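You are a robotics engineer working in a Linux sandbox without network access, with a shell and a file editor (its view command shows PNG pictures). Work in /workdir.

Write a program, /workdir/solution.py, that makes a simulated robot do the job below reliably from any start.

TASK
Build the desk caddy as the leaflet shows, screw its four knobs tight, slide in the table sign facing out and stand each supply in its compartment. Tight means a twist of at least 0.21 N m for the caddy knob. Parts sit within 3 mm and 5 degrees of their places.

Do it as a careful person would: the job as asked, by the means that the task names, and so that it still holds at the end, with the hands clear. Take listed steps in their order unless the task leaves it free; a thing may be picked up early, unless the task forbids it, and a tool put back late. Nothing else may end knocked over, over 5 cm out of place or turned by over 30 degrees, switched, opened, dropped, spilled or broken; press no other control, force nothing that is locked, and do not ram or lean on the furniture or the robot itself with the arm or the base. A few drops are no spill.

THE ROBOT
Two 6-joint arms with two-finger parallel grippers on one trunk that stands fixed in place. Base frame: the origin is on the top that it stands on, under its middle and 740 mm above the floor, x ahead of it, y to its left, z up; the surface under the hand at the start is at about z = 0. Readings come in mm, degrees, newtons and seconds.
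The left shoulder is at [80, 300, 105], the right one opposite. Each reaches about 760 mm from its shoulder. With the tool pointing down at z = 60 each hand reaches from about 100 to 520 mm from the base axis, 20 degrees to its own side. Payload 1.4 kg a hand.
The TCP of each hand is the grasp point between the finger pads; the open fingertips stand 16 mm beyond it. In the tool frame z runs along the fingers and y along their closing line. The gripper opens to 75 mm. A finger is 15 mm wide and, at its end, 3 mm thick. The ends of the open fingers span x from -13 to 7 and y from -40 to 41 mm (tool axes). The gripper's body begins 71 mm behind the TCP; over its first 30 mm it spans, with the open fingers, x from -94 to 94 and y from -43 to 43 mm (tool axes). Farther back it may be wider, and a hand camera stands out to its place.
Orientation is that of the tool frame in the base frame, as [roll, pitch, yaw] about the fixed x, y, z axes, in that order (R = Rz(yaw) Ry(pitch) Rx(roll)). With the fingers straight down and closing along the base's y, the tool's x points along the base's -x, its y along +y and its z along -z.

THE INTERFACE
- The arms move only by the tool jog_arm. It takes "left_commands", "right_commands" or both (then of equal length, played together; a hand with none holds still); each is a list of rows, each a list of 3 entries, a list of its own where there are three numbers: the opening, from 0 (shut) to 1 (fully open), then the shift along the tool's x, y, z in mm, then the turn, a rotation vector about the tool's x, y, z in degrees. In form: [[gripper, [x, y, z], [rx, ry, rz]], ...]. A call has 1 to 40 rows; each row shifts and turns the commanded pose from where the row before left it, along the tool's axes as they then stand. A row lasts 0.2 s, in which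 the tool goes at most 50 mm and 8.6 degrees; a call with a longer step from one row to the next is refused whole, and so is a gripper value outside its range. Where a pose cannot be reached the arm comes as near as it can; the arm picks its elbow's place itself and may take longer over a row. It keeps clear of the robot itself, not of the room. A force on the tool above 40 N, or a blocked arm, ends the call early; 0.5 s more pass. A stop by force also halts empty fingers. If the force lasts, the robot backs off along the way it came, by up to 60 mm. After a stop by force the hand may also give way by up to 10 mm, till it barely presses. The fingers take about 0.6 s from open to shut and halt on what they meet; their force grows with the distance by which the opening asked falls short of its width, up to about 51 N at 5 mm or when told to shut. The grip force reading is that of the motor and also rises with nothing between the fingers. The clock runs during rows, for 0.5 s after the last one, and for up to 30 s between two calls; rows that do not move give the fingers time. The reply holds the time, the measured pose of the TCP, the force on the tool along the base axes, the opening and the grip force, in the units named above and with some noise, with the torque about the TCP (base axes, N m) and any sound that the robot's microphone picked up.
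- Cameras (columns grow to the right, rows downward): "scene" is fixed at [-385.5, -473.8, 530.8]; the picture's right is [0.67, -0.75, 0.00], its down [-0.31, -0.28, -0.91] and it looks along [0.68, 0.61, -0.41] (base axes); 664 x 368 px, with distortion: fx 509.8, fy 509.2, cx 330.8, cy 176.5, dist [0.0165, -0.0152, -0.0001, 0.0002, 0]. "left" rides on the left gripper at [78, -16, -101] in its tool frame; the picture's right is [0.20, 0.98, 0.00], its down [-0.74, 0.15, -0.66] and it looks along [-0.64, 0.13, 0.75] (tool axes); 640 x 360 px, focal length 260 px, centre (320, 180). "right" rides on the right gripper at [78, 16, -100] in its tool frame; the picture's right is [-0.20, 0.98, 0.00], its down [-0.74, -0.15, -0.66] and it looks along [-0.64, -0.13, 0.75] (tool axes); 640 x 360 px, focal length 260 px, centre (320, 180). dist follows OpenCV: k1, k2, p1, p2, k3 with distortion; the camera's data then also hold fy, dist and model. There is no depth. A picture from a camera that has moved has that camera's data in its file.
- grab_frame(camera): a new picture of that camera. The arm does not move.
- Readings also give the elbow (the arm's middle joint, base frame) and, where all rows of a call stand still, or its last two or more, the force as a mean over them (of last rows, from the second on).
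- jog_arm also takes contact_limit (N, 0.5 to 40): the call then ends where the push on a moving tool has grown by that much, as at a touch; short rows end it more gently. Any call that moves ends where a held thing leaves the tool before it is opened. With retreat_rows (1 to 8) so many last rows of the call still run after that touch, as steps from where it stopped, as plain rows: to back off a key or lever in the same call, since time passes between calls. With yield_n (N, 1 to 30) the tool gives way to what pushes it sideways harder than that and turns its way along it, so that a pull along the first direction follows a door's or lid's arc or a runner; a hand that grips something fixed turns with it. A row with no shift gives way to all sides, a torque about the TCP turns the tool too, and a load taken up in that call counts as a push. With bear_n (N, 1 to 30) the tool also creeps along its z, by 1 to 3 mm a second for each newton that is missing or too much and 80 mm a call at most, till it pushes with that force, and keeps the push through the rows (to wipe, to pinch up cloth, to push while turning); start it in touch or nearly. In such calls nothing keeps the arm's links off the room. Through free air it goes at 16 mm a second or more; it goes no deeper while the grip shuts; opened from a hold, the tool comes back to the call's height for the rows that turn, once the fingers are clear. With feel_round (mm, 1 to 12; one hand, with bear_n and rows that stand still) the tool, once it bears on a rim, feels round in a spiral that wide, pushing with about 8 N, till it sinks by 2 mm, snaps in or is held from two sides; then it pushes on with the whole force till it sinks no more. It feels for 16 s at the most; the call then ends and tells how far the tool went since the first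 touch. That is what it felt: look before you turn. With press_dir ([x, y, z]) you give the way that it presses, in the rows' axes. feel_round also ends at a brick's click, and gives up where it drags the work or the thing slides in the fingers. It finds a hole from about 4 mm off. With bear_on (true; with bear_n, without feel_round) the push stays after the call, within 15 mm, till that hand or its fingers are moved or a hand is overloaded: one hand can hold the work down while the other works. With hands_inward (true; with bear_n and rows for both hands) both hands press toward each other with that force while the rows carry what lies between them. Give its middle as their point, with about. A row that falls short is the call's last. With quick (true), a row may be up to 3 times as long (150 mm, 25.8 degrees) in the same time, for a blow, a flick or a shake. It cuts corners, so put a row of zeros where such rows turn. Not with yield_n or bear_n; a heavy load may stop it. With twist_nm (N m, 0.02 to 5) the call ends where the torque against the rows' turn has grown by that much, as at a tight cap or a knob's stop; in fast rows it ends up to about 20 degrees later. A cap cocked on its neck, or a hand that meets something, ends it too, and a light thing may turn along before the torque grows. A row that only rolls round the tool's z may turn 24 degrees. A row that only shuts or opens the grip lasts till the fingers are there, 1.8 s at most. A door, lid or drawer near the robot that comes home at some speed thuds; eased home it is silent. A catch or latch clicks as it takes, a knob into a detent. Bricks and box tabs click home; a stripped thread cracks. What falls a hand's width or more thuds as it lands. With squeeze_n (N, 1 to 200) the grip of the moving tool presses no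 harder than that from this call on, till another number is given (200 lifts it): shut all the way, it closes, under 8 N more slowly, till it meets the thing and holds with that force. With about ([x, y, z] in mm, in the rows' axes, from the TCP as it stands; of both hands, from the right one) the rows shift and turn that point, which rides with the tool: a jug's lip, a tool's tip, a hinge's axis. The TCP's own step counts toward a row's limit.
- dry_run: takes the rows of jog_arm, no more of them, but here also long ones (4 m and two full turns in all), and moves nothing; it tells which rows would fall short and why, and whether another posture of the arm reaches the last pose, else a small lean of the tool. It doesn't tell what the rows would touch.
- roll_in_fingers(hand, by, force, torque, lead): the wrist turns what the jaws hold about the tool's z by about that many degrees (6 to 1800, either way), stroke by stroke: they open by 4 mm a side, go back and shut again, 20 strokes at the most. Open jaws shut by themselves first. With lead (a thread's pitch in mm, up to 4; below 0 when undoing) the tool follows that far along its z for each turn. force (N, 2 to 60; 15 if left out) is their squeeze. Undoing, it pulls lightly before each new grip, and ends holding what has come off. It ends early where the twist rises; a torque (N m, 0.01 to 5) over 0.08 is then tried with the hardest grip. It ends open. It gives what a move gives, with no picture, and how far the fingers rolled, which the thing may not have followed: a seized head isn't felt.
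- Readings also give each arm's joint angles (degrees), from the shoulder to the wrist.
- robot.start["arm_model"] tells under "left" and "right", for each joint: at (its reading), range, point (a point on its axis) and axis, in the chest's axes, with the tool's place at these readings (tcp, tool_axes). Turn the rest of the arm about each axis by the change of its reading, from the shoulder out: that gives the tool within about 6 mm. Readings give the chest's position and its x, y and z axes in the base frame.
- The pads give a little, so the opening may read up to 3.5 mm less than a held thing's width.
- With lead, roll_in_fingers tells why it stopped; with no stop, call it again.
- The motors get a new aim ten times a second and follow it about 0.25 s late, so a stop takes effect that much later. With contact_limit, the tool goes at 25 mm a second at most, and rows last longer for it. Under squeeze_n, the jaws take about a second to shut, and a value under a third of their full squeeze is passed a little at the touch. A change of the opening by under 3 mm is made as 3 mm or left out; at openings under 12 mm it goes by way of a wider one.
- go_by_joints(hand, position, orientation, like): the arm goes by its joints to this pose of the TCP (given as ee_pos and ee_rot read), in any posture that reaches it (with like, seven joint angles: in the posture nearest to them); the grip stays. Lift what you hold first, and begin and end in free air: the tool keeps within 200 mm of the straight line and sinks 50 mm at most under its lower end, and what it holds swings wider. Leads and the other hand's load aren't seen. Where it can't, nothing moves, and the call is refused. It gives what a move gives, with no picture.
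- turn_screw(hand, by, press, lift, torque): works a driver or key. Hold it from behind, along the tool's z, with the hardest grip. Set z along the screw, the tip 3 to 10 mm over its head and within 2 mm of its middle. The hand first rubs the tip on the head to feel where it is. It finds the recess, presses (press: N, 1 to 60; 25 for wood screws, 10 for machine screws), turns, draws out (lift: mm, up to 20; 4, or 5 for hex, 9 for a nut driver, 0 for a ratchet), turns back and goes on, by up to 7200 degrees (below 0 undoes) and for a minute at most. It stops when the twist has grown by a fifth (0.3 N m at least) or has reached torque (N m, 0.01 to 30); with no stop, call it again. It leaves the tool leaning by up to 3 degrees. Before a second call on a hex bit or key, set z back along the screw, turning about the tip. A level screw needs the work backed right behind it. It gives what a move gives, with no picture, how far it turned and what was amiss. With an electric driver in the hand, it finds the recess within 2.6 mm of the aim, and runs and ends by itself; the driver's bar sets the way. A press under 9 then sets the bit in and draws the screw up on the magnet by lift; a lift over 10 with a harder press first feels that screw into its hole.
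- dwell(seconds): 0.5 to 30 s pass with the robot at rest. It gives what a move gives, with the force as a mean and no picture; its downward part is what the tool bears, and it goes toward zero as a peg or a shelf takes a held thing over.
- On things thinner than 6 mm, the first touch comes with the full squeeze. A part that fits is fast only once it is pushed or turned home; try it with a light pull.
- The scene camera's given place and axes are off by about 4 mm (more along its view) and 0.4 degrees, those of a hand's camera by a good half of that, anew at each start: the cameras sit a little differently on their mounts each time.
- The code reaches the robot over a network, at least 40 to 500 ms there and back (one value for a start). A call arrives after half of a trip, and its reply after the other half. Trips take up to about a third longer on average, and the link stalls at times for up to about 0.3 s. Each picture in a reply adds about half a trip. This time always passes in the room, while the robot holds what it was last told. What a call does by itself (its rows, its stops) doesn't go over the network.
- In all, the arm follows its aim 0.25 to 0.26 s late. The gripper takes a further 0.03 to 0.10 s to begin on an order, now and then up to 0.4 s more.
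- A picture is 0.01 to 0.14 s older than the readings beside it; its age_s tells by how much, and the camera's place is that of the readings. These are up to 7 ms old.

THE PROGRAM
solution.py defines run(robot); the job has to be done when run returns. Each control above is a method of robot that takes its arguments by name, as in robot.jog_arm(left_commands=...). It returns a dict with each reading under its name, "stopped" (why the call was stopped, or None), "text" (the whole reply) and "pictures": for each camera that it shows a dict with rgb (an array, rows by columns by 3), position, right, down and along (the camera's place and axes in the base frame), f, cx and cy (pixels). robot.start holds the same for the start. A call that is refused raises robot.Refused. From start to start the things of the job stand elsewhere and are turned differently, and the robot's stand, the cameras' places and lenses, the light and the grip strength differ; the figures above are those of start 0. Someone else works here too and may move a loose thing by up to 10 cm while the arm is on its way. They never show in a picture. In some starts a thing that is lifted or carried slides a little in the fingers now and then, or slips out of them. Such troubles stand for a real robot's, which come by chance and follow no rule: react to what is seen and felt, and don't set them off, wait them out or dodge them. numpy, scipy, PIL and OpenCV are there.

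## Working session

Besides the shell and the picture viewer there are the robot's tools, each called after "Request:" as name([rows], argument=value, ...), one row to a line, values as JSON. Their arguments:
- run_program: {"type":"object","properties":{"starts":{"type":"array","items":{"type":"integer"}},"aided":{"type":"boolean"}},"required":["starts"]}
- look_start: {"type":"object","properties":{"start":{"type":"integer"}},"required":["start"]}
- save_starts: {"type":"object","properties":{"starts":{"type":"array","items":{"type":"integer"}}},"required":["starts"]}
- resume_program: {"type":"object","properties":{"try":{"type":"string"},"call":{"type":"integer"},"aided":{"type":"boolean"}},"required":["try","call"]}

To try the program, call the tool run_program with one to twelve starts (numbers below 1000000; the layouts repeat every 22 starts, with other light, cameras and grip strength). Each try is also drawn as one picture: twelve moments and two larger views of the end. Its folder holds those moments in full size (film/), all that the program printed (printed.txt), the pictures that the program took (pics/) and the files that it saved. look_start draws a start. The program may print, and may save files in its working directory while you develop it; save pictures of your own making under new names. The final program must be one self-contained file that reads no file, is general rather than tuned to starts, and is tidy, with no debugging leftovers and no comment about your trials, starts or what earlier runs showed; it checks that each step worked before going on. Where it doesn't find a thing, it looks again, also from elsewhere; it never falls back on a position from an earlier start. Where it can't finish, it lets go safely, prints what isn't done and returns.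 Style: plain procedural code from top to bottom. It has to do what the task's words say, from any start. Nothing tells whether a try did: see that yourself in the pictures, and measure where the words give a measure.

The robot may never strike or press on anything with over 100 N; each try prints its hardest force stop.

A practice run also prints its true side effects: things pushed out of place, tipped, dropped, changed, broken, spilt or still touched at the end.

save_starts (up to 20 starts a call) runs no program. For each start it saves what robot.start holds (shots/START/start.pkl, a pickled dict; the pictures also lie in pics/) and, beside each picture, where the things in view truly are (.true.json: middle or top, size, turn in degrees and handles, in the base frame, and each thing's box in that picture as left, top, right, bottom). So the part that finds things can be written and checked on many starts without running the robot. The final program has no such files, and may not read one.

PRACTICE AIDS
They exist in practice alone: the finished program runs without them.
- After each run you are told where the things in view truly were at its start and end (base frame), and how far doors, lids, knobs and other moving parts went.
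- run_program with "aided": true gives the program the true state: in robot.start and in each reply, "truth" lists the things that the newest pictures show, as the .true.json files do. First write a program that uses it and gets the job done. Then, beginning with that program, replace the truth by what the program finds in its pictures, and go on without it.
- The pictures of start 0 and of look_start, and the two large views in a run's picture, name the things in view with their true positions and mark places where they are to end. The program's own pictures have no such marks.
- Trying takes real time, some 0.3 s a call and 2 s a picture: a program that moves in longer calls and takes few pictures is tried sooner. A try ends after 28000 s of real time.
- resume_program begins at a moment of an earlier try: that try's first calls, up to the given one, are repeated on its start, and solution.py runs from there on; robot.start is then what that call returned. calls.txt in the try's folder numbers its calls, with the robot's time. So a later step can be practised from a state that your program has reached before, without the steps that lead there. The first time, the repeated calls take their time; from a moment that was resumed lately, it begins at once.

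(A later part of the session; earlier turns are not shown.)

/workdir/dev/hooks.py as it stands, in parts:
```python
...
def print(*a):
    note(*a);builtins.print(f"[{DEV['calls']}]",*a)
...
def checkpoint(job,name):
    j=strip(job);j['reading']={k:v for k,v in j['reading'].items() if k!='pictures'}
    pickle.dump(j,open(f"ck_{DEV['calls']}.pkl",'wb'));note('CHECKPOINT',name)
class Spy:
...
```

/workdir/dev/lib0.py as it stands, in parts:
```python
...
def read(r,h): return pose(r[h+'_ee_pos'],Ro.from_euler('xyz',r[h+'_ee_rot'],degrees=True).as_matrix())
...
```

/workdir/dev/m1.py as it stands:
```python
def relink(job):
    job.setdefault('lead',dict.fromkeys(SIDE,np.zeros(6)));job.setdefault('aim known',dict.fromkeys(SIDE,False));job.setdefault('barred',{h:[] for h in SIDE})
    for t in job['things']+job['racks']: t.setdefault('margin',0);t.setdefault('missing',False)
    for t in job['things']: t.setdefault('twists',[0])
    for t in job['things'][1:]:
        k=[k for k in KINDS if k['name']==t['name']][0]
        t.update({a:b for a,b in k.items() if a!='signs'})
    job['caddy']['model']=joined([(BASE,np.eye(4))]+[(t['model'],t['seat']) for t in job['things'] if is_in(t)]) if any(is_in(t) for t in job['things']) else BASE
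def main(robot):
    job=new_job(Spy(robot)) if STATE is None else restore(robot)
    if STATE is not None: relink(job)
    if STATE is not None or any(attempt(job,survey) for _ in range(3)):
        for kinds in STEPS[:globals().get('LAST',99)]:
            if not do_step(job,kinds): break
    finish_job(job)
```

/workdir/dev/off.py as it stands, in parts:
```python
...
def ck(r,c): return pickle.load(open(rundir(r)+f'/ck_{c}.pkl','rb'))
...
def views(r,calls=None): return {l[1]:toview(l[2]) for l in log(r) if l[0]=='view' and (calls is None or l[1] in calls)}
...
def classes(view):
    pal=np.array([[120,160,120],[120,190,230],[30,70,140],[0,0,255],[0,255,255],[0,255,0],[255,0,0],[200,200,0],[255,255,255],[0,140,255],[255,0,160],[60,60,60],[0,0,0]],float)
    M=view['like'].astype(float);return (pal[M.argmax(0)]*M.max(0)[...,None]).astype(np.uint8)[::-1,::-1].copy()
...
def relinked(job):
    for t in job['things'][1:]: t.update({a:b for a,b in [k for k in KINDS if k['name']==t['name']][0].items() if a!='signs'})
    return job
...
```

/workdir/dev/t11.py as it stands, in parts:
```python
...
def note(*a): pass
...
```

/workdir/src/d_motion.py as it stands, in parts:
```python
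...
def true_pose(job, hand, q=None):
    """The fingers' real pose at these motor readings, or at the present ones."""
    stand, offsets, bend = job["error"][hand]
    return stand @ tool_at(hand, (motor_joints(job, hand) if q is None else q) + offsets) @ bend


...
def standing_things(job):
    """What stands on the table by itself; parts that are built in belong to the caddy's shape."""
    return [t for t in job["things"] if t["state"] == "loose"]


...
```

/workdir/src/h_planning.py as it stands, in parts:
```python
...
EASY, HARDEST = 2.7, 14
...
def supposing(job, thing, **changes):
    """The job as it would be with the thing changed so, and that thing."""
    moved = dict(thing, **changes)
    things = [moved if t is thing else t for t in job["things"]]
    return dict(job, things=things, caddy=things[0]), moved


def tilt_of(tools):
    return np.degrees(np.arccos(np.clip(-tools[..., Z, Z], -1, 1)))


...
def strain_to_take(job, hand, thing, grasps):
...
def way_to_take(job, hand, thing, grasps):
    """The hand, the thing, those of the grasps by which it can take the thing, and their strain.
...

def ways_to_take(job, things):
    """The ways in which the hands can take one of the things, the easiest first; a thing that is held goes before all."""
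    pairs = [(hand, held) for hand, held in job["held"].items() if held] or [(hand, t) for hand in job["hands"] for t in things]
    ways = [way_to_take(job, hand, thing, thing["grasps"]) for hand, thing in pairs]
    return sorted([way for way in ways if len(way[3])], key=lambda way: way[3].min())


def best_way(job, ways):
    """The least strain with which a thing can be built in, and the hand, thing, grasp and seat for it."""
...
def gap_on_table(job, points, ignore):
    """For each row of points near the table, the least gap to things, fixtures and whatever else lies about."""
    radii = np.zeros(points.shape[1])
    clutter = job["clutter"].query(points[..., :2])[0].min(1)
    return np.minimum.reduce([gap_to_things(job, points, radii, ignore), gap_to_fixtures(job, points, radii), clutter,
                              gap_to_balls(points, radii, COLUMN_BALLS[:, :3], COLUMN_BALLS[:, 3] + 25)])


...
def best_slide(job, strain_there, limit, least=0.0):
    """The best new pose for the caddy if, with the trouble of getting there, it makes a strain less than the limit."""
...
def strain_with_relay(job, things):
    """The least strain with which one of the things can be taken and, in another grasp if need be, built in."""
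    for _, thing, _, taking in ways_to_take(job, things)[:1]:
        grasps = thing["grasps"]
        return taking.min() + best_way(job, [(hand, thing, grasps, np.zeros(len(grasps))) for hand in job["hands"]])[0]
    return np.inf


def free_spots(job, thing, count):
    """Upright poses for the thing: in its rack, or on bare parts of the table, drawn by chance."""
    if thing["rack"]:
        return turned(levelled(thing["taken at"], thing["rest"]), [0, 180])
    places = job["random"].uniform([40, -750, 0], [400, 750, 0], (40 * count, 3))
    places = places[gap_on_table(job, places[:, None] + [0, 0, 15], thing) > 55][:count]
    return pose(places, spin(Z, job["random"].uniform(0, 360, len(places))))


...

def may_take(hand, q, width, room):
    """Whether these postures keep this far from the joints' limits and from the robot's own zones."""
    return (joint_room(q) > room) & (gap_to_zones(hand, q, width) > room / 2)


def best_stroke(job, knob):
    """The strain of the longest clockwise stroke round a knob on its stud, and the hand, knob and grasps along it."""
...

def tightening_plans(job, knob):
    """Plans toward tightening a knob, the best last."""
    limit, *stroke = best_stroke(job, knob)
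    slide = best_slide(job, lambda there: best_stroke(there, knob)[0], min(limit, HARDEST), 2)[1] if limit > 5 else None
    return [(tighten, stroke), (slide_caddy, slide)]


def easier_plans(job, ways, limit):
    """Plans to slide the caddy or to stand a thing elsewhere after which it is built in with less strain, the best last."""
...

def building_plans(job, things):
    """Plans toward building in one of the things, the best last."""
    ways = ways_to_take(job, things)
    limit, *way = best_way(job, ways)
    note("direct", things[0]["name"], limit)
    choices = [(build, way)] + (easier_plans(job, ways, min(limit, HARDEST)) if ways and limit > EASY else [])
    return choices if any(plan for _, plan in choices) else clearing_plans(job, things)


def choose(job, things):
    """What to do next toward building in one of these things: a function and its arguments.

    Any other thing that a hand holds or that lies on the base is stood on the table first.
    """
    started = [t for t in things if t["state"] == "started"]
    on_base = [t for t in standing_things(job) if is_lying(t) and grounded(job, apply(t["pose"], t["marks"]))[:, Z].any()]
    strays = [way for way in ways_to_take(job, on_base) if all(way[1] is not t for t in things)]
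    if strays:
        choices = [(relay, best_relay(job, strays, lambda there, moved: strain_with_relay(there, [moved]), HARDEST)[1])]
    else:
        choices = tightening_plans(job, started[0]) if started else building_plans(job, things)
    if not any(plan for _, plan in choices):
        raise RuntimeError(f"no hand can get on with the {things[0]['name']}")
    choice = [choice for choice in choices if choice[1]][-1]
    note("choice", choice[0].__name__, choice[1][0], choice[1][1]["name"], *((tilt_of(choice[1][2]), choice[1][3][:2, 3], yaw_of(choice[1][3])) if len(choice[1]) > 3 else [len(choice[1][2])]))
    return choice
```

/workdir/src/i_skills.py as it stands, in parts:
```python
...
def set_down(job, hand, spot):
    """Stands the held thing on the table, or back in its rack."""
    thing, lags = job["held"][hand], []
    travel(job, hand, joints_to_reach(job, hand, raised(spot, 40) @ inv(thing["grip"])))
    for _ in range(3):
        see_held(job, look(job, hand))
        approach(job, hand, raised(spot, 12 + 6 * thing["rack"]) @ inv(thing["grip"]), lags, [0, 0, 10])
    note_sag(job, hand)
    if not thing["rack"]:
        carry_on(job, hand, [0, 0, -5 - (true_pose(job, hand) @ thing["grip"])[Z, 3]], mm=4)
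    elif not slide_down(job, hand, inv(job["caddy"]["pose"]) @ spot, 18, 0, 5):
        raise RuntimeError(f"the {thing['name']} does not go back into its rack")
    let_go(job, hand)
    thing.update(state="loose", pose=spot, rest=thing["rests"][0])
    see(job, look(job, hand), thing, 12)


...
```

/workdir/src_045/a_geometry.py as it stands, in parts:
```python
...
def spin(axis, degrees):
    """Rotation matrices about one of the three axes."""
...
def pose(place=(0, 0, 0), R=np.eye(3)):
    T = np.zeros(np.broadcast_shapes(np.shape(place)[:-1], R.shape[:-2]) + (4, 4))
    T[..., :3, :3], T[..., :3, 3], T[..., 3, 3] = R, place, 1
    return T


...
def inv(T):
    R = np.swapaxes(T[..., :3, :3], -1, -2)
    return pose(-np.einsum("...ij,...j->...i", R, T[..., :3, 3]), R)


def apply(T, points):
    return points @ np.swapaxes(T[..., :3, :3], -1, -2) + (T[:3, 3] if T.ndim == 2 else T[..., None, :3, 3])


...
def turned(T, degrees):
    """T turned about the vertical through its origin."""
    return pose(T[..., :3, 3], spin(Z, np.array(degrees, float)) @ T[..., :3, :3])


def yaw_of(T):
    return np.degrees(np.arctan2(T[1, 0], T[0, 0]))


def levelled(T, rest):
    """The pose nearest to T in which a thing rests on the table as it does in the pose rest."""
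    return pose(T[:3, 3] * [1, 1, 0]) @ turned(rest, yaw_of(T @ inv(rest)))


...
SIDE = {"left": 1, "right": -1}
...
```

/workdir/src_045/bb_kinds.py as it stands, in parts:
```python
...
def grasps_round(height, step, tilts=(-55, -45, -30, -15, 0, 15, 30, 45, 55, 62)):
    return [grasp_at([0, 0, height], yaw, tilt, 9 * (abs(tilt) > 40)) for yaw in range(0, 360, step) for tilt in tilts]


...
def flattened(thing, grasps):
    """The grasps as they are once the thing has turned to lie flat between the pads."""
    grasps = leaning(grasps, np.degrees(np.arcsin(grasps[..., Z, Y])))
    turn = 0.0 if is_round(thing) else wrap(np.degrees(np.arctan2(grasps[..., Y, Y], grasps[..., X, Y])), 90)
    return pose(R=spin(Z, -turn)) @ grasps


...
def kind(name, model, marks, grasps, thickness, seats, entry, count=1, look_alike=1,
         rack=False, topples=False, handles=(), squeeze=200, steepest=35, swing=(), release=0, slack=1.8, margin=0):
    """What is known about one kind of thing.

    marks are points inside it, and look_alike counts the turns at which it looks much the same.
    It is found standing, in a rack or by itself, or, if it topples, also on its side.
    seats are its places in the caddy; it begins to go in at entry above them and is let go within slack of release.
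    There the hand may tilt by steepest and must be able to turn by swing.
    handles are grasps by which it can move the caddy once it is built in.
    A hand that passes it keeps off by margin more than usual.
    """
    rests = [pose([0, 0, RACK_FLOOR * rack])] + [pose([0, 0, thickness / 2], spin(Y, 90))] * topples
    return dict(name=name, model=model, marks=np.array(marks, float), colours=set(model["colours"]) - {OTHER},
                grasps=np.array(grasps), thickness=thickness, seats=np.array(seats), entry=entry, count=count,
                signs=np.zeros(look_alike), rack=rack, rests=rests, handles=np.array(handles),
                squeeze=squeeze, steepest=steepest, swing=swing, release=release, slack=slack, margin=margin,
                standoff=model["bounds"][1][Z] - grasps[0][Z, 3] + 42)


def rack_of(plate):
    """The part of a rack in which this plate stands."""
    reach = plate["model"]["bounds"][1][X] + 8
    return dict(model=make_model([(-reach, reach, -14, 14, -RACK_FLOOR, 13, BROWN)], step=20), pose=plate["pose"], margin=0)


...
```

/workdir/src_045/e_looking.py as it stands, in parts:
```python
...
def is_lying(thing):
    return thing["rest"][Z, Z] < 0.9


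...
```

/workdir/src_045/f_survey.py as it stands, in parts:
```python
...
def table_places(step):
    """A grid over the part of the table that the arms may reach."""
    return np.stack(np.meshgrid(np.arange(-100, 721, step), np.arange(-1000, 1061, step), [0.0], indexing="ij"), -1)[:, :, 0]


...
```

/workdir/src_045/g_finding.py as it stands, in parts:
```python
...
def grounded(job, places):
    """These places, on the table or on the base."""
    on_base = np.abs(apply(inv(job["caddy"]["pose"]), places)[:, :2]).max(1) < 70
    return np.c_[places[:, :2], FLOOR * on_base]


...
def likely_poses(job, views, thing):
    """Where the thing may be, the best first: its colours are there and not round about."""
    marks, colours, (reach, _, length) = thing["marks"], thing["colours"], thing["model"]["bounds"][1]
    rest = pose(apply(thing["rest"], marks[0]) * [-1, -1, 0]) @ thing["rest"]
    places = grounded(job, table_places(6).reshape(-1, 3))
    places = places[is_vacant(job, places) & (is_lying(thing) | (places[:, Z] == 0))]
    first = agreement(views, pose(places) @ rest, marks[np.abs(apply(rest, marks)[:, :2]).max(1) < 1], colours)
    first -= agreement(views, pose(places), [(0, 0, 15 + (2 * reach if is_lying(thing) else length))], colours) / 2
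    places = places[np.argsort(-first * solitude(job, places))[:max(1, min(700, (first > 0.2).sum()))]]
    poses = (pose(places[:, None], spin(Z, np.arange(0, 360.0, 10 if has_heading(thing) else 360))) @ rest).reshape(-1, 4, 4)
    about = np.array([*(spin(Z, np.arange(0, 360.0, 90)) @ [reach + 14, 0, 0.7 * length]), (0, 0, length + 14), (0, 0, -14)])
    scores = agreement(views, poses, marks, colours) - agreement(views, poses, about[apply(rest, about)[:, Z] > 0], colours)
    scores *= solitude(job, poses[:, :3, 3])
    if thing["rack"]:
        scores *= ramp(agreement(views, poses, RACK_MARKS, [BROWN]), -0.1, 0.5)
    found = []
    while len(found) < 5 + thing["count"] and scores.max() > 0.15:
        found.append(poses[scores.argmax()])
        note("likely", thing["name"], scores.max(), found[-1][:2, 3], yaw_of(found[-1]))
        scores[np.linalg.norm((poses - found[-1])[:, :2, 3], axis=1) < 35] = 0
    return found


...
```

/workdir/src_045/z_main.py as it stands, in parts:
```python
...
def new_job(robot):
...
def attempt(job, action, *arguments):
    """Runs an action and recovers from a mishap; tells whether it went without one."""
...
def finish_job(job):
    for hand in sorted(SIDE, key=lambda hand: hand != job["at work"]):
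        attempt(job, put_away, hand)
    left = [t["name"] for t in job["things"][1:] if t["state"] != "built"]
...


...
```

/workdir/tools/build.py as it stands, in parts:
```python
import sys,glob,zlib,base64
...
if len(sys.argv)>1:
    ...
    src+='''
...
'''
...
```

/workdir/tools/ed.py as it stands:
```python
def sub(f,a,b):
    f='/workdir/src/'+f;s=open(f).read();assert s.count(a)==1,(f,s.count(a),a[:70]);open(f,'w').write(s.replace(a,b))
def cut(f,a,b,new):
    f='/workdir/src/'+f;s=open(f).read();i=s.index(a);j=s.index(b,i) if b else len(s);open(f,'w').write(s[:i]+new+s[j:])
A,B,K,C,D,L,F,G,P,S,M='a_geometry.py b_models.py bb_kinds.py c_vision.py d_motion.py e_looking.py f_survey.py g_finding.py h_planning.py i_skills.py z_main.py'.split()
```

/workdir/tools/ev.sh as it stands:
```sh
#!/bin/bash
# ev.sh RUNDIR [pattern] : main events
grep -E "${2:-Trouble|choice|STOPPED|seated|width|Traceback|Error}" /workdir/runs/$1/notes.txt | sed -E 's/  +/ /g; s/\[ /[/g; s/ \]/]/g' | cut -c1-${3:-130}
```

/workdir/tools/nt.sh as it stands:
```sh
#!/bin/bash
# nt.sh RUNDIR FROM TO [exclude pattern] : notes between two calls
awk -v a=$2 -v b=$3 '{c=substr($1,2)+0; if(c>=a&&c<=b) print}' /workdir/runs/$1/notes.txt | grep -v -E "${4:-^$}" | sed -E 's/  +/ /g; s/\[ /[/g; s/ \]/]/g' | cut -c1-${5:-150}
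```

```bash
cd /workdir; grep -n "def is_lying" -A3 src/*.py; grep -n "def has_heading" -A3 src/*.py; grep -n "def locate_in_hand" -A45 src/e_looking.py; grep -n "^def locate" -A32 src/e_looking.py | head -60; grep -n "def flat_grip" -A10 src/*.py
```

```text
src/e_looking.py:224:def is_lying(thing):
src/e_looking.py-225-    return thing["rest"][Z, Z] < 0.9
src/e_looking.py-226-
src/e_looking.py-227-
src/e_looking.py:228:def has_heading(thing):
src/e_looking.py-229-    return not is_round(thing) or is_lying(thing)
src/e_looking.py-230-
src/e_looking.py-231-
307:def locate_in_hand(job, view, thing):
308-    """Fits the held thing to this view, also as if it had slid or pivoted; tells whether it is in the fingers.
309-
310-    Between flat pads it can only shift in their plane and turn about their closing line.
311-    The grip is the median of the last fits that agree.
312-    """
313-    around, flat = scene(job, view, thing)[1:], thing["flat grip"]
314-    fits = [fit_in_hand(view, thing, around, thing["pose"], view["tool"] @ flat, ROUGH_TO_FINE[2:3])]
315-    for pivoted in view["tool"] @ pose(R=spin(Y, np.array([0, -13, 13, -26, 26.0]))):
316-        slides = pivoted @ SLIDES @ flat
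317-        slid = slides[outline_scores(view, [dict(thing, pose=pivoted @ flat)] + around, slides, 2).argmax()]
318-        fits.append(fit_in_hand(view, thing, around, slid, slid, ROUGH_TO_FINE[1:3]))
319-    matches = np.array([match for match, _ in fits])
320-    match, grip = fits[np.argmax(matches * (matches > [0, 0, 0.42, 0.42, 0.42, 0.42]) / [1, 1.2, 1.4, 1.4, 1.42, 1.42])]
321-    note("in hand", thing["name"], fits[0][0], match, offset(thing["grip"], grip), offset(thing["flat grip"], grip))
322-    if not match:
323-        return False
324-    if not is_near(thing["grip"], grip, 2):
325-        thing["flat grip"], thing["fits"] = flat_grip(inv(thing["flat grip"]), inv(grip)), []
326-    thing["fits"] = thing["fits"][-4:] + [offset(thing["flat grip"], grip)]
327-    thing["grip"] = nudge(thing["flat grip"], np.median(thing["fits"], 0))
328-    thing["pose"] = view["tool"] @ thing["grip"]
329-    return True
330-
331-
332-def flat_grip(grasp, found):
333-    """A thing's pose in the tool frame, by the grasp nearest to the found one that has the pads flat as in the given one."""
334-    return inv(nudge(grasp, offset(grasp, found) * [1, 0, 1, 0, 1, 0]))
271:def locate(job, view, thing, span=6, tries=1):
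272-    """Fits a standing thing to this view within span of where it was; tells how well it matches, 0 if it is not there."""
273-    around = scene(job, view, thing)[1:] + [rack_of(thing)] * thing["rack"]
274-    seen, count = fit_on_table(view, thing, around, span, tries), len(thing["signs"])
275-    if count > 1:
276-        if count == 2:
277-            signs = face_signs(view, [seen, fit_on_table(view, thing, around, span, tries, 180)], around)
278-        else:
279-            signs = groove_signs(view, [seen] + around)
280-        signs = np.maximum(signs - signs.max(), -3) * min(1.0, 200 / np.linalg.norm((view["camera"] - seen["pose"])[:3, 3])) ** 2
281-        note("signs", signs, thing["signs"])
282-        signs += thing["signs"] * is_near(thing["pose"], seen["pose"], 25)
283-        if signs.argmax():
284-            seen = fit_on_table(view, seen, around, 12, tries, 360 / count * signs.argmax())
285-        seen["signs"] = np.roll(signs, -signs.argmax())
286-    note("locate", thing["name"], seen["share"], seen["match"] / max(seen["share"], 0.01), offset(thing["pose"], seen["pose"]))
287-    if seen["share"] < 0.4 or seen["match"] < 0.3 * seen["share"]:
288-        return 0
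289-    thing.update(seen)
290-    return seen["match"]
291-
292-
293-def own_axes(T, leeway):
294-    """A leeway along and about the outer axes, put into those of the pose T."""
295-    return (np.reshape(leeway, (2, 3)) @ np.abs(T[:3, :3])).ravel()
296-
297-
298-def fit_in_hand(view, thing, around, start, expected, rough):
299-    """How well the held thing matches this view when it is fitted from this start, and its pose in the tool frame."""
300-    bodies, leeway = [dict(thing, pose=start)] + around, own_axes(thing["grip"], IN_FINGERS)
301-    fit(view, bodies, leeway * own_axes(thing["grip"], [1, 0.3, 1, 0.2, 1, 0.2]), expected, rough)
302-    share = fit(view, bodies, leeway, expected, ROUGH_TO_FINE[3:])
303-    colours = colour_match(view, bodies, share)
--
307:def locate_in_hand(job, view, thing):
308-    """Fits the held thing to this view, also as if it had slid or pivoted; tells whether it is in the fingers.
309-
310-    Between flat pads it can only shift in their plane and turn about their closing line.
311-    The grip is the median of the last fits that agree.
312-    """
313-    around, flat = scene(job, view, thing)[1:], thing["flat grip"]
314-    fits = [fit_in_hand(view, thing, around, thing["pose"], view["tool"] @ flat, ROUGH_TO_FINE[2:3])]
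315-    for pivoted in view["tool"] @ pose(R=spin(Y, np.array([0, -13, 13, -26, 26.0]))):
316-        slides = pivoted @ SLIDES @ flat
317-        slid = slides[outline_scores(view, [dict(thing, pose=pivoted @ flat)] + around, slides, 2).argmax()]
318-        fits.append(fit_in_hand(view, thing, around, slid, slid, ROUGH_TO_FINE[1:3]))
319-    matches = np.array([match for match, _ in fits])
320-    match, grip = fits[np.argmax(matches * (matches > [0, 0, 0.42, 0.42, 0.42, 0.42]) / [1, 1.2, 1.4, 1.4, 1.42, 1.42])]
321-    note("in hand", thing["name"], fits[0][0], match, offset(thing["grip"], grip), offset(thing["flat grip"], grip))
322-    if not match:
323-        return False
324-    if not is_near(thing["grip"], grip, 2):
325-        thing["flat grip"], thing["fits"] = flat_grip(inv(thing["flat grip"]), inv(grip)), []
326-    thing["fits"] = thing["fits"][-4:] + [offset(thing["flat grip"], grip)]
327-    thing["grip"] = nudge(thing["flat grip"], np.median(thing["fits"], 0))
328-    thing["pose"] = view["tool"] @ thing["grip"]
329-    return True
330-
331-
332-def flat_grip(grasp, found):
src/e_looking.py:332:def flat_grip(grasp, found):
src/e_looking.py-333-    """A thing's pose in the tool frame, by the grasp nearest to the found one that has the pads flat as in the given one."""
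src/e_looking.py-334-    return inv(nudge(grasp, offset(grasp, found) * [1, 0, 1, 0, 1, 0]))
```

```bash
cd /workdir; cat > /tmp/e.py <<'E'
exec(open('/workdir/tools/ed.py').read())
sub(K,'''    It is found standing, in a rack or by itself, or, if it topples, also on its side.
''','''    It is found standing, in a rack or by itself, or, if it topples, also on its side, to be turned by an overhand grasp.
''')
sub(K,'''                grasps=np.array(grasps), thickness=thickness, seats=np.array(seats), entry=entry, count=count,
''','''                grasps=np.array(grasps), overhand=np.array(grasps_round(marks[0][Z] - 5, 180, (-104, -90, -76, 76, 90, 104))),
                thickness=thickness, seats=np.array(seats), entry=entry, count=count,
''')
sub(K,'''def rack_of(''','''def centred(thing, rest):
    """The thing resting so, with its first mark over the origin."""
    return pose(apply(rest, thing["marks"][0]) * [-1, -1, 0]) @ rest


def rack_of(''')
sub(G,'''    rest = pose(apply(thing["rest"], marks[0]) * [-1, -1, 0]) @ thing["rest"]
    places = grounded(job, table_places(6).reshape(-1, 3))
''','''    rest, places = centred(thing, thing["rest"]), grounded(job, table_places(6).reshape(-1, 3))
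''')
sub(P,'def ways_to_take(job, things):','def ways_to_take(job, things, grasps="grasps"):')
sub(P,'way_to_take(job, hand, thing, thing["grasps"]) for hand, thing in pairs]','way_to_take(job, hand, thing, thing[grasps]) for hand, thing in pairs]')
cut(P,'def free_spots(','def may_take(','''def free_spots(job, thing, count, lying=False):
    """Poses for the thing: in its rack, or on bare parts of the table, drawn by chance."""
    if thing["rack"]:
        return turned(levelled(thing["taken at"], thing["rest"]), [0, 180])
    places = job["random"].uniform([40, -750, 0], [400, 750, 0], (40 * count, 3))
    places = places[gap_on_table(job, places[:, None] + [0, 0, 15], thing) > 55 + 30 * lying][:count]
    return pose(places, spin(Z, job["random"].uniform(0, 360, len(places)))) @ centred(thing, thing["rests"][lying])


def best_relay(job, ways, strain_there, limit, lying=False):
    """The best spot to put a thing on if, with the trouble of getting it there, that makes a strain less than the limit."""
    best = None
    for hand, thing, grasps, taking in [way for way in ways if job["held"][way[0]] or not way[1]["rack"]][:2]:
        spots = free_spots(job, thing, 300, lying)
        for spot in spots[np.argsort(np.linalg.norm((spots - job["caddy"]["pose"])[:, :2, 3], axis=1))[:150]]:
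            there, moved = supposing(dict(job, held=dict.fromkeys(SIDE)), thing, pose=spot)
            bringing = 2 + taking * (not job["held"][hand]) + strain_to_take(there, hand, moved, flattened(thing, grasps))
            if bringing.min() + 0.5 < limit:
                cost = bringing.min() + strain_there(there, moved)
                if cost < limit:
                    limit, best = cost - 0.3, (hand, thing, grasps[bringing.argmin()], spot)
    return limit, best


def strain_to_go_on(job, thing):
    return strain_with_relay(job, [thing])


''')
sub(P,'''def tightening_plans(job, knob):
    """Plans toward tightening a knob, the best last."""
    limit, *stroke = best_stroke(job, knob)
    slide = best_slide(job, lambda there: best_stroke(there, knob)[0], min(limit, HARDEST), 2)[1] if limit > 5 else None
''','''def tightening_plans(job, knobs):
    """Plans toward tightening the first of the knobs, the best last."""
    limit, *stroke = best_stroke(job, knobs[0])
    slide = best_slide(job, lambda there: best_stroke(there, knobs[0])[0], min(limit, HARDEST), 2)[1] if limit > 5 else None
''')
cut(P,'def building_plans(',None,'''def building_plans(job, things):
    """Plans toward building in one of the things, the best last."""
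    ways = ways_to_take(job, things)
    limit, *way = best_way(job, ways)
    note("direct", things[0]["name"], limit)
    return [(build, way)] + (easier_plans(job, ways, min(limit, HARDEST)) if ways and limit > EASY else [])


def turning_plans(job, things):
    """A plan to lay one of the things that lies on its side where it can be stood up."""
    ways = [way for way in ways_to_take(job, things, "overhand") if is_lying(way[1])]
    return [(relay, best_relay(job, ways, strain_to_go_on, HARDEST + 6, lying=True)[1])]


def thinning_plans(job, things):
    """A plan to stand what is nearest to the caddy or to the first of the things farther off."""
    def distance(thing):
        return min(np.linalg.norm(apply(t["pose"], middle)[:2] - thing["pose"][:2, 3]) - size
                   for t, middle, size in ((job["caddy"], np.zeros(3), 70), (things[0], things[0]["marks"][0], 0)))

    neighbours = [t for t in standing_things(job)[1:] if t is not things[0] and distance(t) < 130]
    ways = sorted(ways_to_take(job, neighbours), key=lambda way: distance(way[1]))
    return [(relay, best_relay(job, ways, lambda _, moved: 0 if distance(moved) > 130 else np.inf, HARDEST + 6)[1])]


def choose(job, things):
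    """What to do next toward building in one of these things: a function and its arguments.

    Any other thing that a hand holds or that lies on the base is stood on the table first.
    """
    started = [t for t in things if t["state"] == "started"]
    on_base = [t for t in standing_things(job) if is_lying(t) and grounded(job, apply(t["pose"], t["marks"]))[:, Z].any()]
    strays = [way for way in ways_to_take(job, on_base) if all(way[1] is not t for t in things)]
    if strays:
        planners = [lambda *_: [(relay, best_relay(job, strays, strain_to_go_on, HARDEST)[1])]]
    else:
        planners = [tightening_plans] if started else [building_plans, clearing_plans, turning_plans]
    for planner in planners + [thinning_plans] * (job["troubles"] > 2):
        for action, plan in reversed(planner(job, started or things)):
            if plan:
                note("choice", planner.__name__, action.__name__, plan[0], plan[1]["name"], *((tilt_of(plan[2]), plan[3][:3, 3], yaw_of(plan[3] @ inv(plan[1]["rest"]))) if len(plan) > 3 else [len(plan[2])]))
                return action, plan
    raise RuntimeError(f"no hand can get on with the {things[0]['name']}")
''')
sub(S,'"""Stands the held thing on the table, or back in its rack."""','"""Puts the held thing on the table, or back in its rack."""')
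sub(S,'[0, 0, -5 - (true_pose(job, hand) @ thing["grip"])[Z, 3]], mm=4)','[0, 0, (spot - true_pose(job, hand) @ thing["grip"])[Z, 3] - 5], mm=4)')
sub(S,'rest=thing["rests"][0])','rest=thing["rests"][int(spot[Z, Z] < 0.5)])')
E
python3 /tmp/e.py; cat dev/t11.py; cat > /tmp/t.py <<'E'
exec(open('/workdir/dev/off.py').read())
import time
for r,n,name in (('045_start340',1205,'crayon tube'),('045_start347',1715,'glue stick')):
    job=relinked(ck(r,n));job['troubles']=0;job['failed at']={h:[] for h in SIDE}
    s=[t for t in job['things'] if t['name']==name][0]
    for it in range(12):
        t0=time.time()
        try: a,p=choose(job,[s])
        except RuntimeError as e: print(e,round(time.time()-t0));job['troubles']+=1;continue
        print('   ',round(time.time()-t0),'s')
        if a is build: break
        if a is relay: p[1].update(pose=p[3],rest=p[1]['rests'][int(p[3][2,2]<.5)])
        else: job['caddy']['pose']=p[3]
E
time python3 /tmp/t.py
```

```text
exec(open('/workdir/dev/off.py').read())
import time
def note(*a): pass
Y0={1:5,2:5,7:55,14:55,20:55,8:105,10:105,12:105,16:155,4:205,5:205,13:205,15:205,17:205,6:305,21:305,0:405,3:405,11:405,19:405,18:655,9:705}
def layout(n):
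    job=new_job(Fake(n));tr=[]
    for m in (n,n+22,n+44):
        if glob.glob(f'/workdir/shots/{m}'): tr+=true_things(m)
    for r in glob.glob(f'/workdir/runs/025_start{n}'): tr+=run_truth(f'025_start{n}')
    u=[]
    for t in tr:
        if not any(t['name']==s['name'] and np.linalg.norm(np.subtract(t['centre'],s['centre']))<10 for s in u): u.append(t)
    dx=-50*(n in(18,20));y0=Y0[n];R={'red':(206,y0),'blue':(248,y0),'yellow':(292,y0),'green':(336,y0),'lower':(255,y0-360),'upper':(295,y0-360),'table':(190,y0-360)}
    for t in job['things']:
        key=t['name'].split()[0].replace('caddy','base');t['rest']=t.get('rests',[np.eye(4)])[0]
        if key in R: t.update(pose=upright(R[key][0]+dx,R[key][1],5,-90),state='loose');job['racks'].append(rack_of(t));continue
        c=[s for s in u if key in s['name'] and (key!='glue' or t['name'] in s['name'])]
        if c: u.remove(c[0]);t.update(pose=upright(*c[0]['centre'][:2],0,c[0]['yaw']),state='loose')
    y=np.arange(-1000,1061,10);job['far edge']=(y,np.where((y>y0-350)&(y<y0+70)|(y<y0-700),430+dx/2,630));job['back wall']=630;job['side edges']=(-900,y0+590)
    job['clutter']=KDTree([(x,y+s) for x in range(25,100,10) for y in range(-100,101,10) for s in(-300,300)]);job['floor']=OVER_CLUTTER
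    for t in job['things']:
        if t['state']=='lost':
            S=free_spots(job,t,50);S=S[np.argmin(np.abs(np.linalg.norm((S-job['caddy']['pose'])[:,:2,3],axis=1)-230))];t.update(pose=S,state='loose',made=1)
    if n in(9,18): job['hands']=['left']
    if n==5: job['far edge']=(y,np.where((y>y0-350)&(y<y0+30)|(y<y0-700),440,630))
    return job
if len(sys.argv)>2: STEPS=[STEPS[int(i)] for i in sys.argv[2].split(",")]
for n in map(int,sys.argv[1].split(',')):
    job=layout(n);t0=time.time();out=[];c=job['caddy']
    for kinds in STEPS:
        names=[k["name"] for k in kinds];job["troubles"]=0
        for it in range(14):
            left=[t for t in job['things'] if t['name'] in names and t['state']!='built']
            if not left: break
            try: action,(hand,thing,grasp,T)=choose(job,left)
            except RuntimeError as e: out.append(f"FAIL({e} {c['pose'][:2,3]} {yaw_of(c['pose']):.0f})");job["troubles"]+=1;continue
            if action is build:
                s=best_way(job,ways_to_take(job,[thing]))[0];out.append(f'{hand[0].upper()}{thing["name"].split()[0][:3]}{tilt_of(grasp):.0f}:{s:.1f}');thing.update(state='built',seat=T);c['model']=joined([(BASE,np.eye(4))]+[(t['model'],t['seat']) for t in job['things'] if t['state']=='built'])
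            elif action is relay: out.append(f'RELAY({hand[0]} {thing["name"]} {thing["pose"][:2,3].round()} t{tilt_of(grasp):.0f} to {T[:2,3].round()})');thing['pose']=T
            else: out.append(f'SLIDE({hand[0]} {offset(c["pose"],T)[[0,1,5]].round()})');c['pose']=T
    print(n,f'{time.time()-t0:.0f}s',' '.join(out),flush=True)
direct crayon tube inf
no hand can get on with the crayon tube 28
direct crayon tube inf
no hand can get on with the crayon tube 27
direct crayon tube inf
no hand can get on with the crayon tube 28
direct crayon tube inf
choice thinning_plans relay right pencil tube 15.0 [ 258.14 -411.99    0.  ] -75.29
    31 s
direct crayon tube inf
choice turning_plans relay right crayon tube 90.0 [ 391.06 -369.51   20.5 ] -113.44
    30 s
direct crayon tube inf
choice building_plans relay right crayon tube 45.0 [125.3  110.15   0.  ] 135.15
    23 s
direct crayon tube 3.84
choice building_plans build left crayon tube 30.0 [-25. -25.  10.] -45.0
    20 s
direct glue stick inf
no hand can get on with the glue stick 38
direct glue stick inf
no hand can get on with the glue stick 37
direct glue stick inf
no hand can get on with the glue stick 36
direct glue stick inf
choice thinning_plans relay right pencil tube 15.0 [ 382.4  -391.55    0.  ] 19.24
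    40 s
direct glue stick inf
choice building_plans slide_caddy right yellow wall 10.0 [ 367.72 -227.07   -3.15] -168.23
    20 s
direct glue stick 8.48
choice building_plans build right glue stick 15.0 [ 25. -25.  10.] -60.0
    37 s
real	6m33.629s
user	6m25.133s
sys	0m8.178s
```

```bash
cd /workdir; python3 - <<'E'
s=open('dev/m1.py').read()
open('dev/m5.py','w').write(s[:s.index('def main')]+'''def main(robot):
    job=new_job(Spy(robot))
    any(attempt(job,survey) for _ in range(3))
    for name in ('post','glue stick','crayon tube'):
        job['troubles']=0
        ways=ways_to_take(job,[t for t in job['things'] if t['name']==name and t['state']=='loose'])
        if not ways: continue
        t=ways[0][1];checkpoint(job,'lay '+name)
        plan=best_relay(job,ways[:1],lambda there,moved:0,20,True)[1];note('LAY',name,plan and plan[3][:3,3])
        if not plan or not attempt(job,relay,*plan) or job['held'][plan[0]]: 
            for h in SIDE:
                if job['held'][h]: attempt(job,put_away,h)
            continue
        plan=best_relay(job,ways_to_take(job,[t],'overhand'),lambda there,moved:np.inf if ways_to_take(there,[moved]) else 0,20,True)[1];note('SPOIL',name,plan and plan[3][:3,3])
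        if plan: attempt(job,relay,*plan)
        for _ in range(7):
            if t['state']=='loose' and not is_lying(t): break
            checkpoint(job,'on '+name)
            job['troubles']+=not attempt(job,advance,[t])
            if t['state']=='built': break
        note('END',name,t['state'],t['pose'][:3,3])
    finish_job(job)
''')
E
python3 tools/build.py dev/m5.py
```

```text
2441 lines
```

Request:
run_program(starts=[284,272])

```text
start 284: the program ran to its end; ended at 734 s after 484 calls; force stops 0; side effects: none; picture: runs/048_start284/film.png
truly, at the start (base frame, mm): caddy base middle [214.0, -140.0, 40.0], turned 9.0 degrees; corner post middle [350.0, 49.0, 33.0], turned -39.0 degrees; corner post middle [106.0, 118.0, 33.0], turned -13.0 degrees; corner post middle [29.0, 157.0, 33.0], turned 148.0 degrees; corner post middle [185.0, 157.0, 33.0], turned 66.0 degrees; red caddy wall middle [153.0, 55.0, 36.0], turned -90.0 degrees; yellow caddy wall middle [244.0, 55.0, 36.0], turned -90.0 degrees; green caddy wall middle [288.0, 55.0, 36.0], turned -90.0 degrees; blue caddy wall middle [200.0, 55.0, 36.0], turned -90.0 degrees; lower divider middle [205.0, -305.0, 35.0], turned -90.0 degrees; upper divider middle [245.0, -305.0, 35.0], turned -90.0 degrees; table sign middle [140.0, -305.0, 30.0], turned -90.0 degrees; crayon tube middle [353.0, -131.0, 51.0], turned 144.0 degrees; glue stick middle [3.0, -131.0, 55.0], turned -137.0 degrees; glue bottle middle [302.0, -397.0, 65.0], turned 7.0 degrees; caddy knob middle [74.0, -122.0, 7.0], turned 108.0 degrees
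truly, at the end (base frame, mm): caddy base middle [214.0, -140.0, 40.0], turned 9.0 degrees; corner post middle [350.0, 49.0, 33.0], turned -39.0 degrees; corner post middle [347.0, 201.0, 33.0], turned -83.0 degrees; corner post middle [29.0, 157.0, 33.0], turned 148.0 degrees; corner post middle [185.0, 157.0, 33.0], turned 66.0 degrees; red caddy wall middle [153.0, 55.0, 36.0], turned -90.0 degrees; yellow caddy wall middle [244.0, 55.0, 36.0], turned -90.0 degrees; green caddy wall middle [288.0, 55.0, 36.0], turned -90.0 degrees; blue caddy wall middle [200.0, 55.0, 36.0], turned -90.0 degrees; lower divider middle [205.0, -305.0, 35.0], turned -90.0 degrees; upper divider middle [245.0, -305.0, 35.0], turned -90.0 degrees; table sign middle [140.0, -305.0, 30.0], turned -90.0 degrees; crayon tube middle [191.0, -170.0, 61.0], turned -74.0 degrees; glue stick middle [381.0, -383.0, 55.0], turned 147.0 degrees; glue bottle middle [302.0, -397.0, 65.0], turned 7.0 degrees; pencil tube middle [137.0, -394.0, 56.0], turned 116.0 degrees
[439] Trouble: the crayon tube is not where it was
[484] Not done: glue bottle, glue stick, pencil tube, red wall, yellow wall, green wall, blue wall, upper divider, lower divider, table sign, post, post, post, post, knob, knob, knob, knob

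start 272: the program ran to its end; ended at 448 s after 278 calls; force stops 0; side effects: none; picture: runs/048_start272/film.png
truly, at the start (base frame, mm): caddy base middle [161.0, -69.0, 40.0], turned -62.0 degrees; corner post middle [388.0, 200.0, 33.0], turned 44.0 degrees; corner post middle [362.0, -97.0, 33.0], turned -89.0 degrees; corner post middle [44.0, 158.0, 33.0], turned 166.0 degrees; corner post middle [258.0, 340.0, 33.0], turned -91.0 degrees; red caddy wall middle [203.0, 105.0, 36.0], turned -90.0 degrees; yellow caddy wall middle [294.0, 105.0, 36.0], turned -90.0 degrees; green caddy wall middle [338.0, 105.0, 36.0], turned -90.0 degrees; blue caddy wall middle [250.0, 105.0, 36.0], turned -90.0 degrees; lower divider middle [255.0, -255.0, 35.0], turned -90.0 degrees; upper divider middle [295.0, -255.0, 35.0], turned -90.0 degrees; crayon tube middle [310.0, -372.0, 51.0], turned -170.0 degrees; glue stick middle [216.0, -377.0, 55.0], turned 144.0 degrees; glue bottle middle [115.0, -100.0, 29.0], turned 157.0 degrees; pencil tube middle [473.0, -386.0, 56.0], turned 116.0 degrees; caddy knob middle [20.0, 107.0, 7.0], turned 2.0 degrees
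truly, at the end (base frame, mm): caddy base middle [161.0, -69.0, 40.0], turned -62.0 degrees; corner post middle [388.0, 200.0, 33.0], turned 44.0 degrees; corner post middle [44.0, 158.0, 33.0], turned 166.0 degrees; corner post middle [332.0, 394.0, 33.0], turned 83.0 degrees; red caddy wall middle [203.0, 105.0, 36.0], turned -90.0 degrees; yellow caddy wall middle [294.0, 105.0, 36.0], turned -90.0 degrees; green caddy wall middle [338.0, 105.0, 36.0], turned -90.0 degrees; blue caddy wall middle [250.0, 105.0, 36.0], turned -90.0 degrees; lower divider middle [255.0, -255.0, 35.0], turned -90.0 degrees; upper divider middle [295.0, -255.0, 35.0], turned -90.0 degrees; crayon tube middle [310.0, -372.0, 51.0], turned -170.0 degrees; glue stick middle [216.0, -377.0, 55.0], turned 144.0 degrees; glue bottle middle [252.0, 440.0, 65.0], turned 12.0 degrees; pencil tube middle [473.0, -386.0, 56.0], turned 116.0 degrees; caddy knob middle [20.0, 107.0, 7.0], turned 2.0 degrees; caddy knob middle [403.0, 90.0, 7.0], turned -2.0 degrees
[278] Not done: glue bottle, crayon tube, glue stick, pencil tube, red wall, yellow wall, green wall, blue wall, upper divider, lower divider, table sign, post, post, post, post, knob, knob, knob, knob
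```

```bash
cd /workdir; for d in $(ls runs | tail -2); do echo $d; bash tools/ev.sh $d "LAY|SPOIL|END|choice|Trouble|STOPPED|Error|real time|width|Traceback" 160; done
```

```text
048_start272
[142 204s] LAY post [377.36 389.13 12.]
[153 252s] width 23.2 24.0
[169 275s] SPOIL post [232.94 279.75 12.]
[180 292s] width 23.2 24.0
[183 294s] choice turning_plans relay left post 84.03 [309.5 247.3 12.] 81.88
[196 318s] choice <lambda> relay left glue bottle 55.0 [343.68 395.86 0.] -54.47
[205 335s] width 37.0 38.0
[222 362s] choice clearing_plans relay left glue bottle 15.0 [251.79 443.19 0.] 1.3
[231 383s] width 36.8 38.0
[247 403s] choice building_plans relay left post 62.0 [332.52 396.06 0.] 83.98
[258 417s] width 23.2 24.0
[274 440s] END post loose [331.78 397. -1.2]
[274 440s] LAY glue stick None
[274 440s] LAY crayon tube None
[278 448s] real time 429.13
048_start284
[140 205s] LAY post [362.02 132.43 12.]
[151 249s] width 23.3 24.0
[167 273s] SPOIL post [313.54 217.33 12.]
[178 285s] width 23.3 24.0
[194 306s] choice turning_plans relay left post 90.0 [329.56 174.36 12.] 89.02
[205 322s] width 23.3 24.0
[221 343s] choice building_plans relay left post 62.0 [346.67 199.97 0.] -83.91
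[232 356s] width 23.3 24.0
[248 379s] END post loose [347.08 199.12 -1.91]
[248 379s] LAY glue stick [415.15 -505.24 15.]
[261 403s] width 28.6 30.0
[277 428s] SPOIL glue stick [384.64 -371.5 15.]
[288 442s] width 28.3 30.0
[304 465s] choice turning_plans relay right glue stick 90.0 [404.5 -505.3 15.] -166.98
[315 497s] width 28.5 30.0
[331 520s] choice building_plans relay right glue stick 45.0 [384.87 -385.36 0.] -67.15
[342 536s] width 28.4 30.0
[358 558s] END glue stick loose [383.51 -384.79 -1.75]
[358 558s] LAY crayon tube [419.12 -468.56 20.5]
[369 576s] width 38.8 41.0
[385 600s] SPOIL crayon tube [384.03 -552.72 20.5]
[397 619s] width 38.7 41.0
[413 640s] choice building_plans relay right crayon tube 55.0 [315.69 -498. 0.] 41.34
[423 654s] width 40.0 41.0
[439 677s] Trouble: the crayon tube is not where it was
[449 688s] choice building_plans build right crayon tube 15.0 [-25. -25. 10.] 90.0
[458 698s] width 39.1 41.0
[480 728s] END crayon tube built [193. -168.52 74.]
[484 734s] real time 694.84
```

```bash
cd /workdir; bash tools/nt.sh 048_start284 423 450 "settle|lag|likely" 150; echo; bash tools/nt.sh 048_start272 180 197 "settle|lag|likely" 150
```

```text
[423 654s] width 40.0 41.0
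[426 657s] in hand crayon tube 0.59 0.79 [-2.36 1.74 0.7 0.6 0.15 0.] [-2.36 1.74 0.7 0.6 0.15 0.]
[429 663s] in hand crayon tube 0.34 0.34 [0.24 -0.18 -1.17 -0.48 0.58 -0.] [0.52 0.87 -1.16 0.05 0.44 0.]
[431 666s] in hand crayon tube 0.42 0.42 [0.1 0.01 -1.26 0.31 0.44 -0.] [0.49 0.97 -1.84 0.59 0.59 -0.]
[433 668s] in hand crayon tube 0.43 0.43 [-0.05 0.09 -0.56 0.13 0.15 -0.] [0.44 1.07 -1.72 0.65 0.59 -0.]
[439 677s] locate crayon tube 0.42 0.03 [9.7 3.07 1.08 0.62 -2.35 0.]
[439 677s] locate crayon tube 0.42 0.03 [9.7 3.07 1.08 0.62 -2.35 0.]
[439 677s] Trouble: the crayon tube is not where it was
[440 679s] CHECKPOINT on crayon tube
[449 688s] locate crayon tube 0.22 0.1 [-10.76 -25.72 1.85 0.31 -1.29 0.]
[449 688s] locate crayon tube 0.31 0.06 [-8.1 -29.12 -1.11 -0.19 -0.77 0.]
[449 688s] confirm crayon tube [326. -766.] [0 0]
[449 688s] locate crayon tube 0.94 0.5 [-16.46 16.65 -0.61 -0.09 -0.73 -0.]
[449 688s] locate crayon tube 0.97 0.8 [1.75 -0.56 -1.42 -0.89 -0.46 0.]
[449 688s] locate crayon tube 0.97 0.86 [0.62 -1.1 -1.88 -0.91 -0.4 0.]
[449 688s] confirm crayon tube [317.03 -497.91] [0.47 0.77 0.84]
[449 688s] locate crayon tube 0.97 0.8 [3.28 -19.91 -1.42 -0.89 -0.45 0.]
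[449 688s] locate crayon tube 0.97 0.86 [-0.26 -0.82 -1.88 -0.91 -0.4 0.]
[449 688s] confirm crayon tube [317.16 -498.32] [0.77 0.84]
[449 688s] locate crayon tube 0.0 0.0 [4. -20. 0. 0. 0. 0.]
[449 688s] locate crayon tube 0.34 0.54 [-26.29 23.27 0.59 0.21 -0.52 -0.]
[449 688s] locate crayon tube 0.36 0.76 [-31.05 46.48 0.86 0.46 -0.17 0.]
[449 688s] confirm crayon tube [350. -562.] [0 0 0]
[449 688s] locate crayon tube 0.23 0.1 [-10. 6.63 1.18 0.11 -1.59 -0.]
[449 688s] locate crayon tube 0.3 0.07 [-1.47 -50.53 -1.81 0.06 -0.72 -0.]
[449 688s] confirm crayon tube [326. -802.] [0 0]
[449 688s] locate crayon tube 0.32 0.01 [-6.7 -15.73 3.66 0.55 -0.38 -0.]
[449 688s] confirm crayon tube [152. -304.] [0]
[449 688s] found crayon tube 0.81 [317.16 -498.32 0.] 0.01 [0.]
[449 688s] direct crayon tube 1.46
[449 688s] choice building_plans build right crayon tube 15.0 [-25. -25. 10.] 90.0

[180 292s] width 23.2 24.0
[183 294s] in hand post 0.48 0.76 [14.04 0.25 1.43 -0.08 -6.03 0.45] [14.04 0.25 1.43 -0.08 -6.03 0.45]
[183 294s] CHECKPOINT on post
[183 294s] direct post inf
[183 294s] choice turning_plans relay left post 84.03 [309.5 247.3 12.] 81.88
[186 304s] in hand post 0.89 0.89 [-1.19 -0.47 -0.45 -0.05 0.81 -1.56] [-1.19 -0.23 -0.45 -0.11 0.81 -1.11]
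[188 306s] in hand post 0.87 0.87 [-0.38 -0.21 -0.15 -0.35 0.22 -0.23] [-0.97 -0.2 -0.38 -0.43 0.62 -0.56]
[190 309s] in hand post 0.86 0.86 [0.02 0.02 0. -0.08 -0.02 -0.2] [-0.95 -0.18 -0.37 -0.19 0.6 -0.76]
[196 318s] signs [-0.06 0. 0. -0.06] [-1.6 -5.68 -9.27 -5.23]
[196 318s] locate post 0.99 0.97 [2.36 2.1 -0.29 0.32 -0.43 0.99]
[196 318s] CHECKPOINT on post
[196 318s] choice <lambda> relay left glue bottle 55.0 [343.68 395.86 0.] -54.47
```

```bash
cd /workdir; cat > /tmp/t.py <<'E'
exec(open('/workdir/dev/off.py').read())
V=views('048_start284',[429,439])
ims=[]
for c,v in V.items(): ims.append(np.hstack([v['rgb'][::-1,::-1,::-1].astype(np.uint8),classes(v)]))
cv2.imwrite('v/v2.png',np.vstack(ims))
E
python3 /tmp/t.py; grep -n "def colour_maps" -A42 src/c_vision.py
```

```text
12:def colour_maps(rgb, tint):
13-    """For each colour, how much each pixel looks like it; tint is how the table looks to this camera."""
14-    a, b, light = log_colours(rgb) - np.float32(tint - USUAL_TINT * [1, 1, 0])[:, None, None]
15-    table = (np.hypot(a - USUAL_TINT[0], b - USUAL_TINT[1]) < 0.05) & (light > -0.7)
16-    if table.mean() > 0.03:
17-        light = light - np.median(light[table])
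18-    like = np.zeros((OTHER + 1,) + a.shape, np.float16)
19-    like[TABLE] = band(a, -0.3, -0.22, -0.08, -0.03) * band(b, -0.36, -0.26, -0.03, 0.05) * ramp(light, -1.1, -0.8)
20-    like[WOOD] = band(a, 0.0, 0.07, 0.22, 0.32) * band(b, -0.75, -0.55, -0.2, -0.12) * ramp(light, -1.0, -0.7)
21-    like[BROWN] = band(a, 0.1, 0.22, 0.5, 0.62) * band(b, -0.95, -0.8, -0.24, -0.15)
22-    like[RED] = ramp(a, 0.45, 0.65) * ramp(b + 0.6 * a, -0.1, 0.15)
23-    like[YELLOW] = band(a, -0.1, 0.0, 0.32, 0.42) * ramp(b, -0.62, -0.85)
24-    like[GREEN] = ramp(a, -0.25, -0.42) * ramp(b, -0.25, -0.42)
25-    like[BLUE] = ramp(b, 0.15, 0.35) * ramp(a, 0.02, -0.1)
26-    like[TEAL] = ramp(a, -0.28, -0.42) * band(b, -0.28, -0.18, 0.1, 0.2)
27-    like[WHITE] = band(a, -0.08, -0.04, 0.05, 0.09) * band(b, -0.2, -0.14, 0.06, 0.12) * ramp(light, -0.6, -0.35)
28-    like[ORANGE] = ramp(a, 0.4, 0.52) * ramp(b + 0.6 * a, -0.15, -0.35)
29-    like[PURPLE] = ramp(a, 0.08, 0.2) * ramp(b, 0.2, 0.35)
30-    like[BLACK] = band(b, -0.32, -0.22, 0.12, 0.2) * np.maximum(band(a, -0.14, -0.07, 0.1, 0.18) * ramp(light, -0.45, -0.75),
31-                                                                band(a, -0.28, -0.2, 0.16, 0.24) * ramp(light, -1.05, -1.3))
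32-    return like
33-
34-
35-def project(view, points):
36-    local = apply(inv(view["camera"]), points)
37-    return view["focal"] * local[..., :2] / np.maximum(local[..., 2:], 1) + view["centre"]
38-
39-
40-def rays(view, pixels):
41-    flat = (pixels - view["centre"]) / view["focal"]
42-    return np.concatenate([flat, np.ones(pixels.shape[:-1] + (1,))], -1) @ view["camera"][:3, :3].T
43-
44-
45-def inside(view, pixels):
46-    return ((pixels > 3) & (pixels < np.array(view["rgb"].shape[1::-1]) - 4)).all(-1)
47-
48-
49-def nearest_pixels(view, points):
50-    """Rows and columns at which these points appear."""
51-    return tuple(np.clip(project(view, points).round()[..., ::-1], 0, np.array(view["rgb"].shape[:2]) - 1).astype(int).T)
52-
53-
54-def sample(image, pixels):
```

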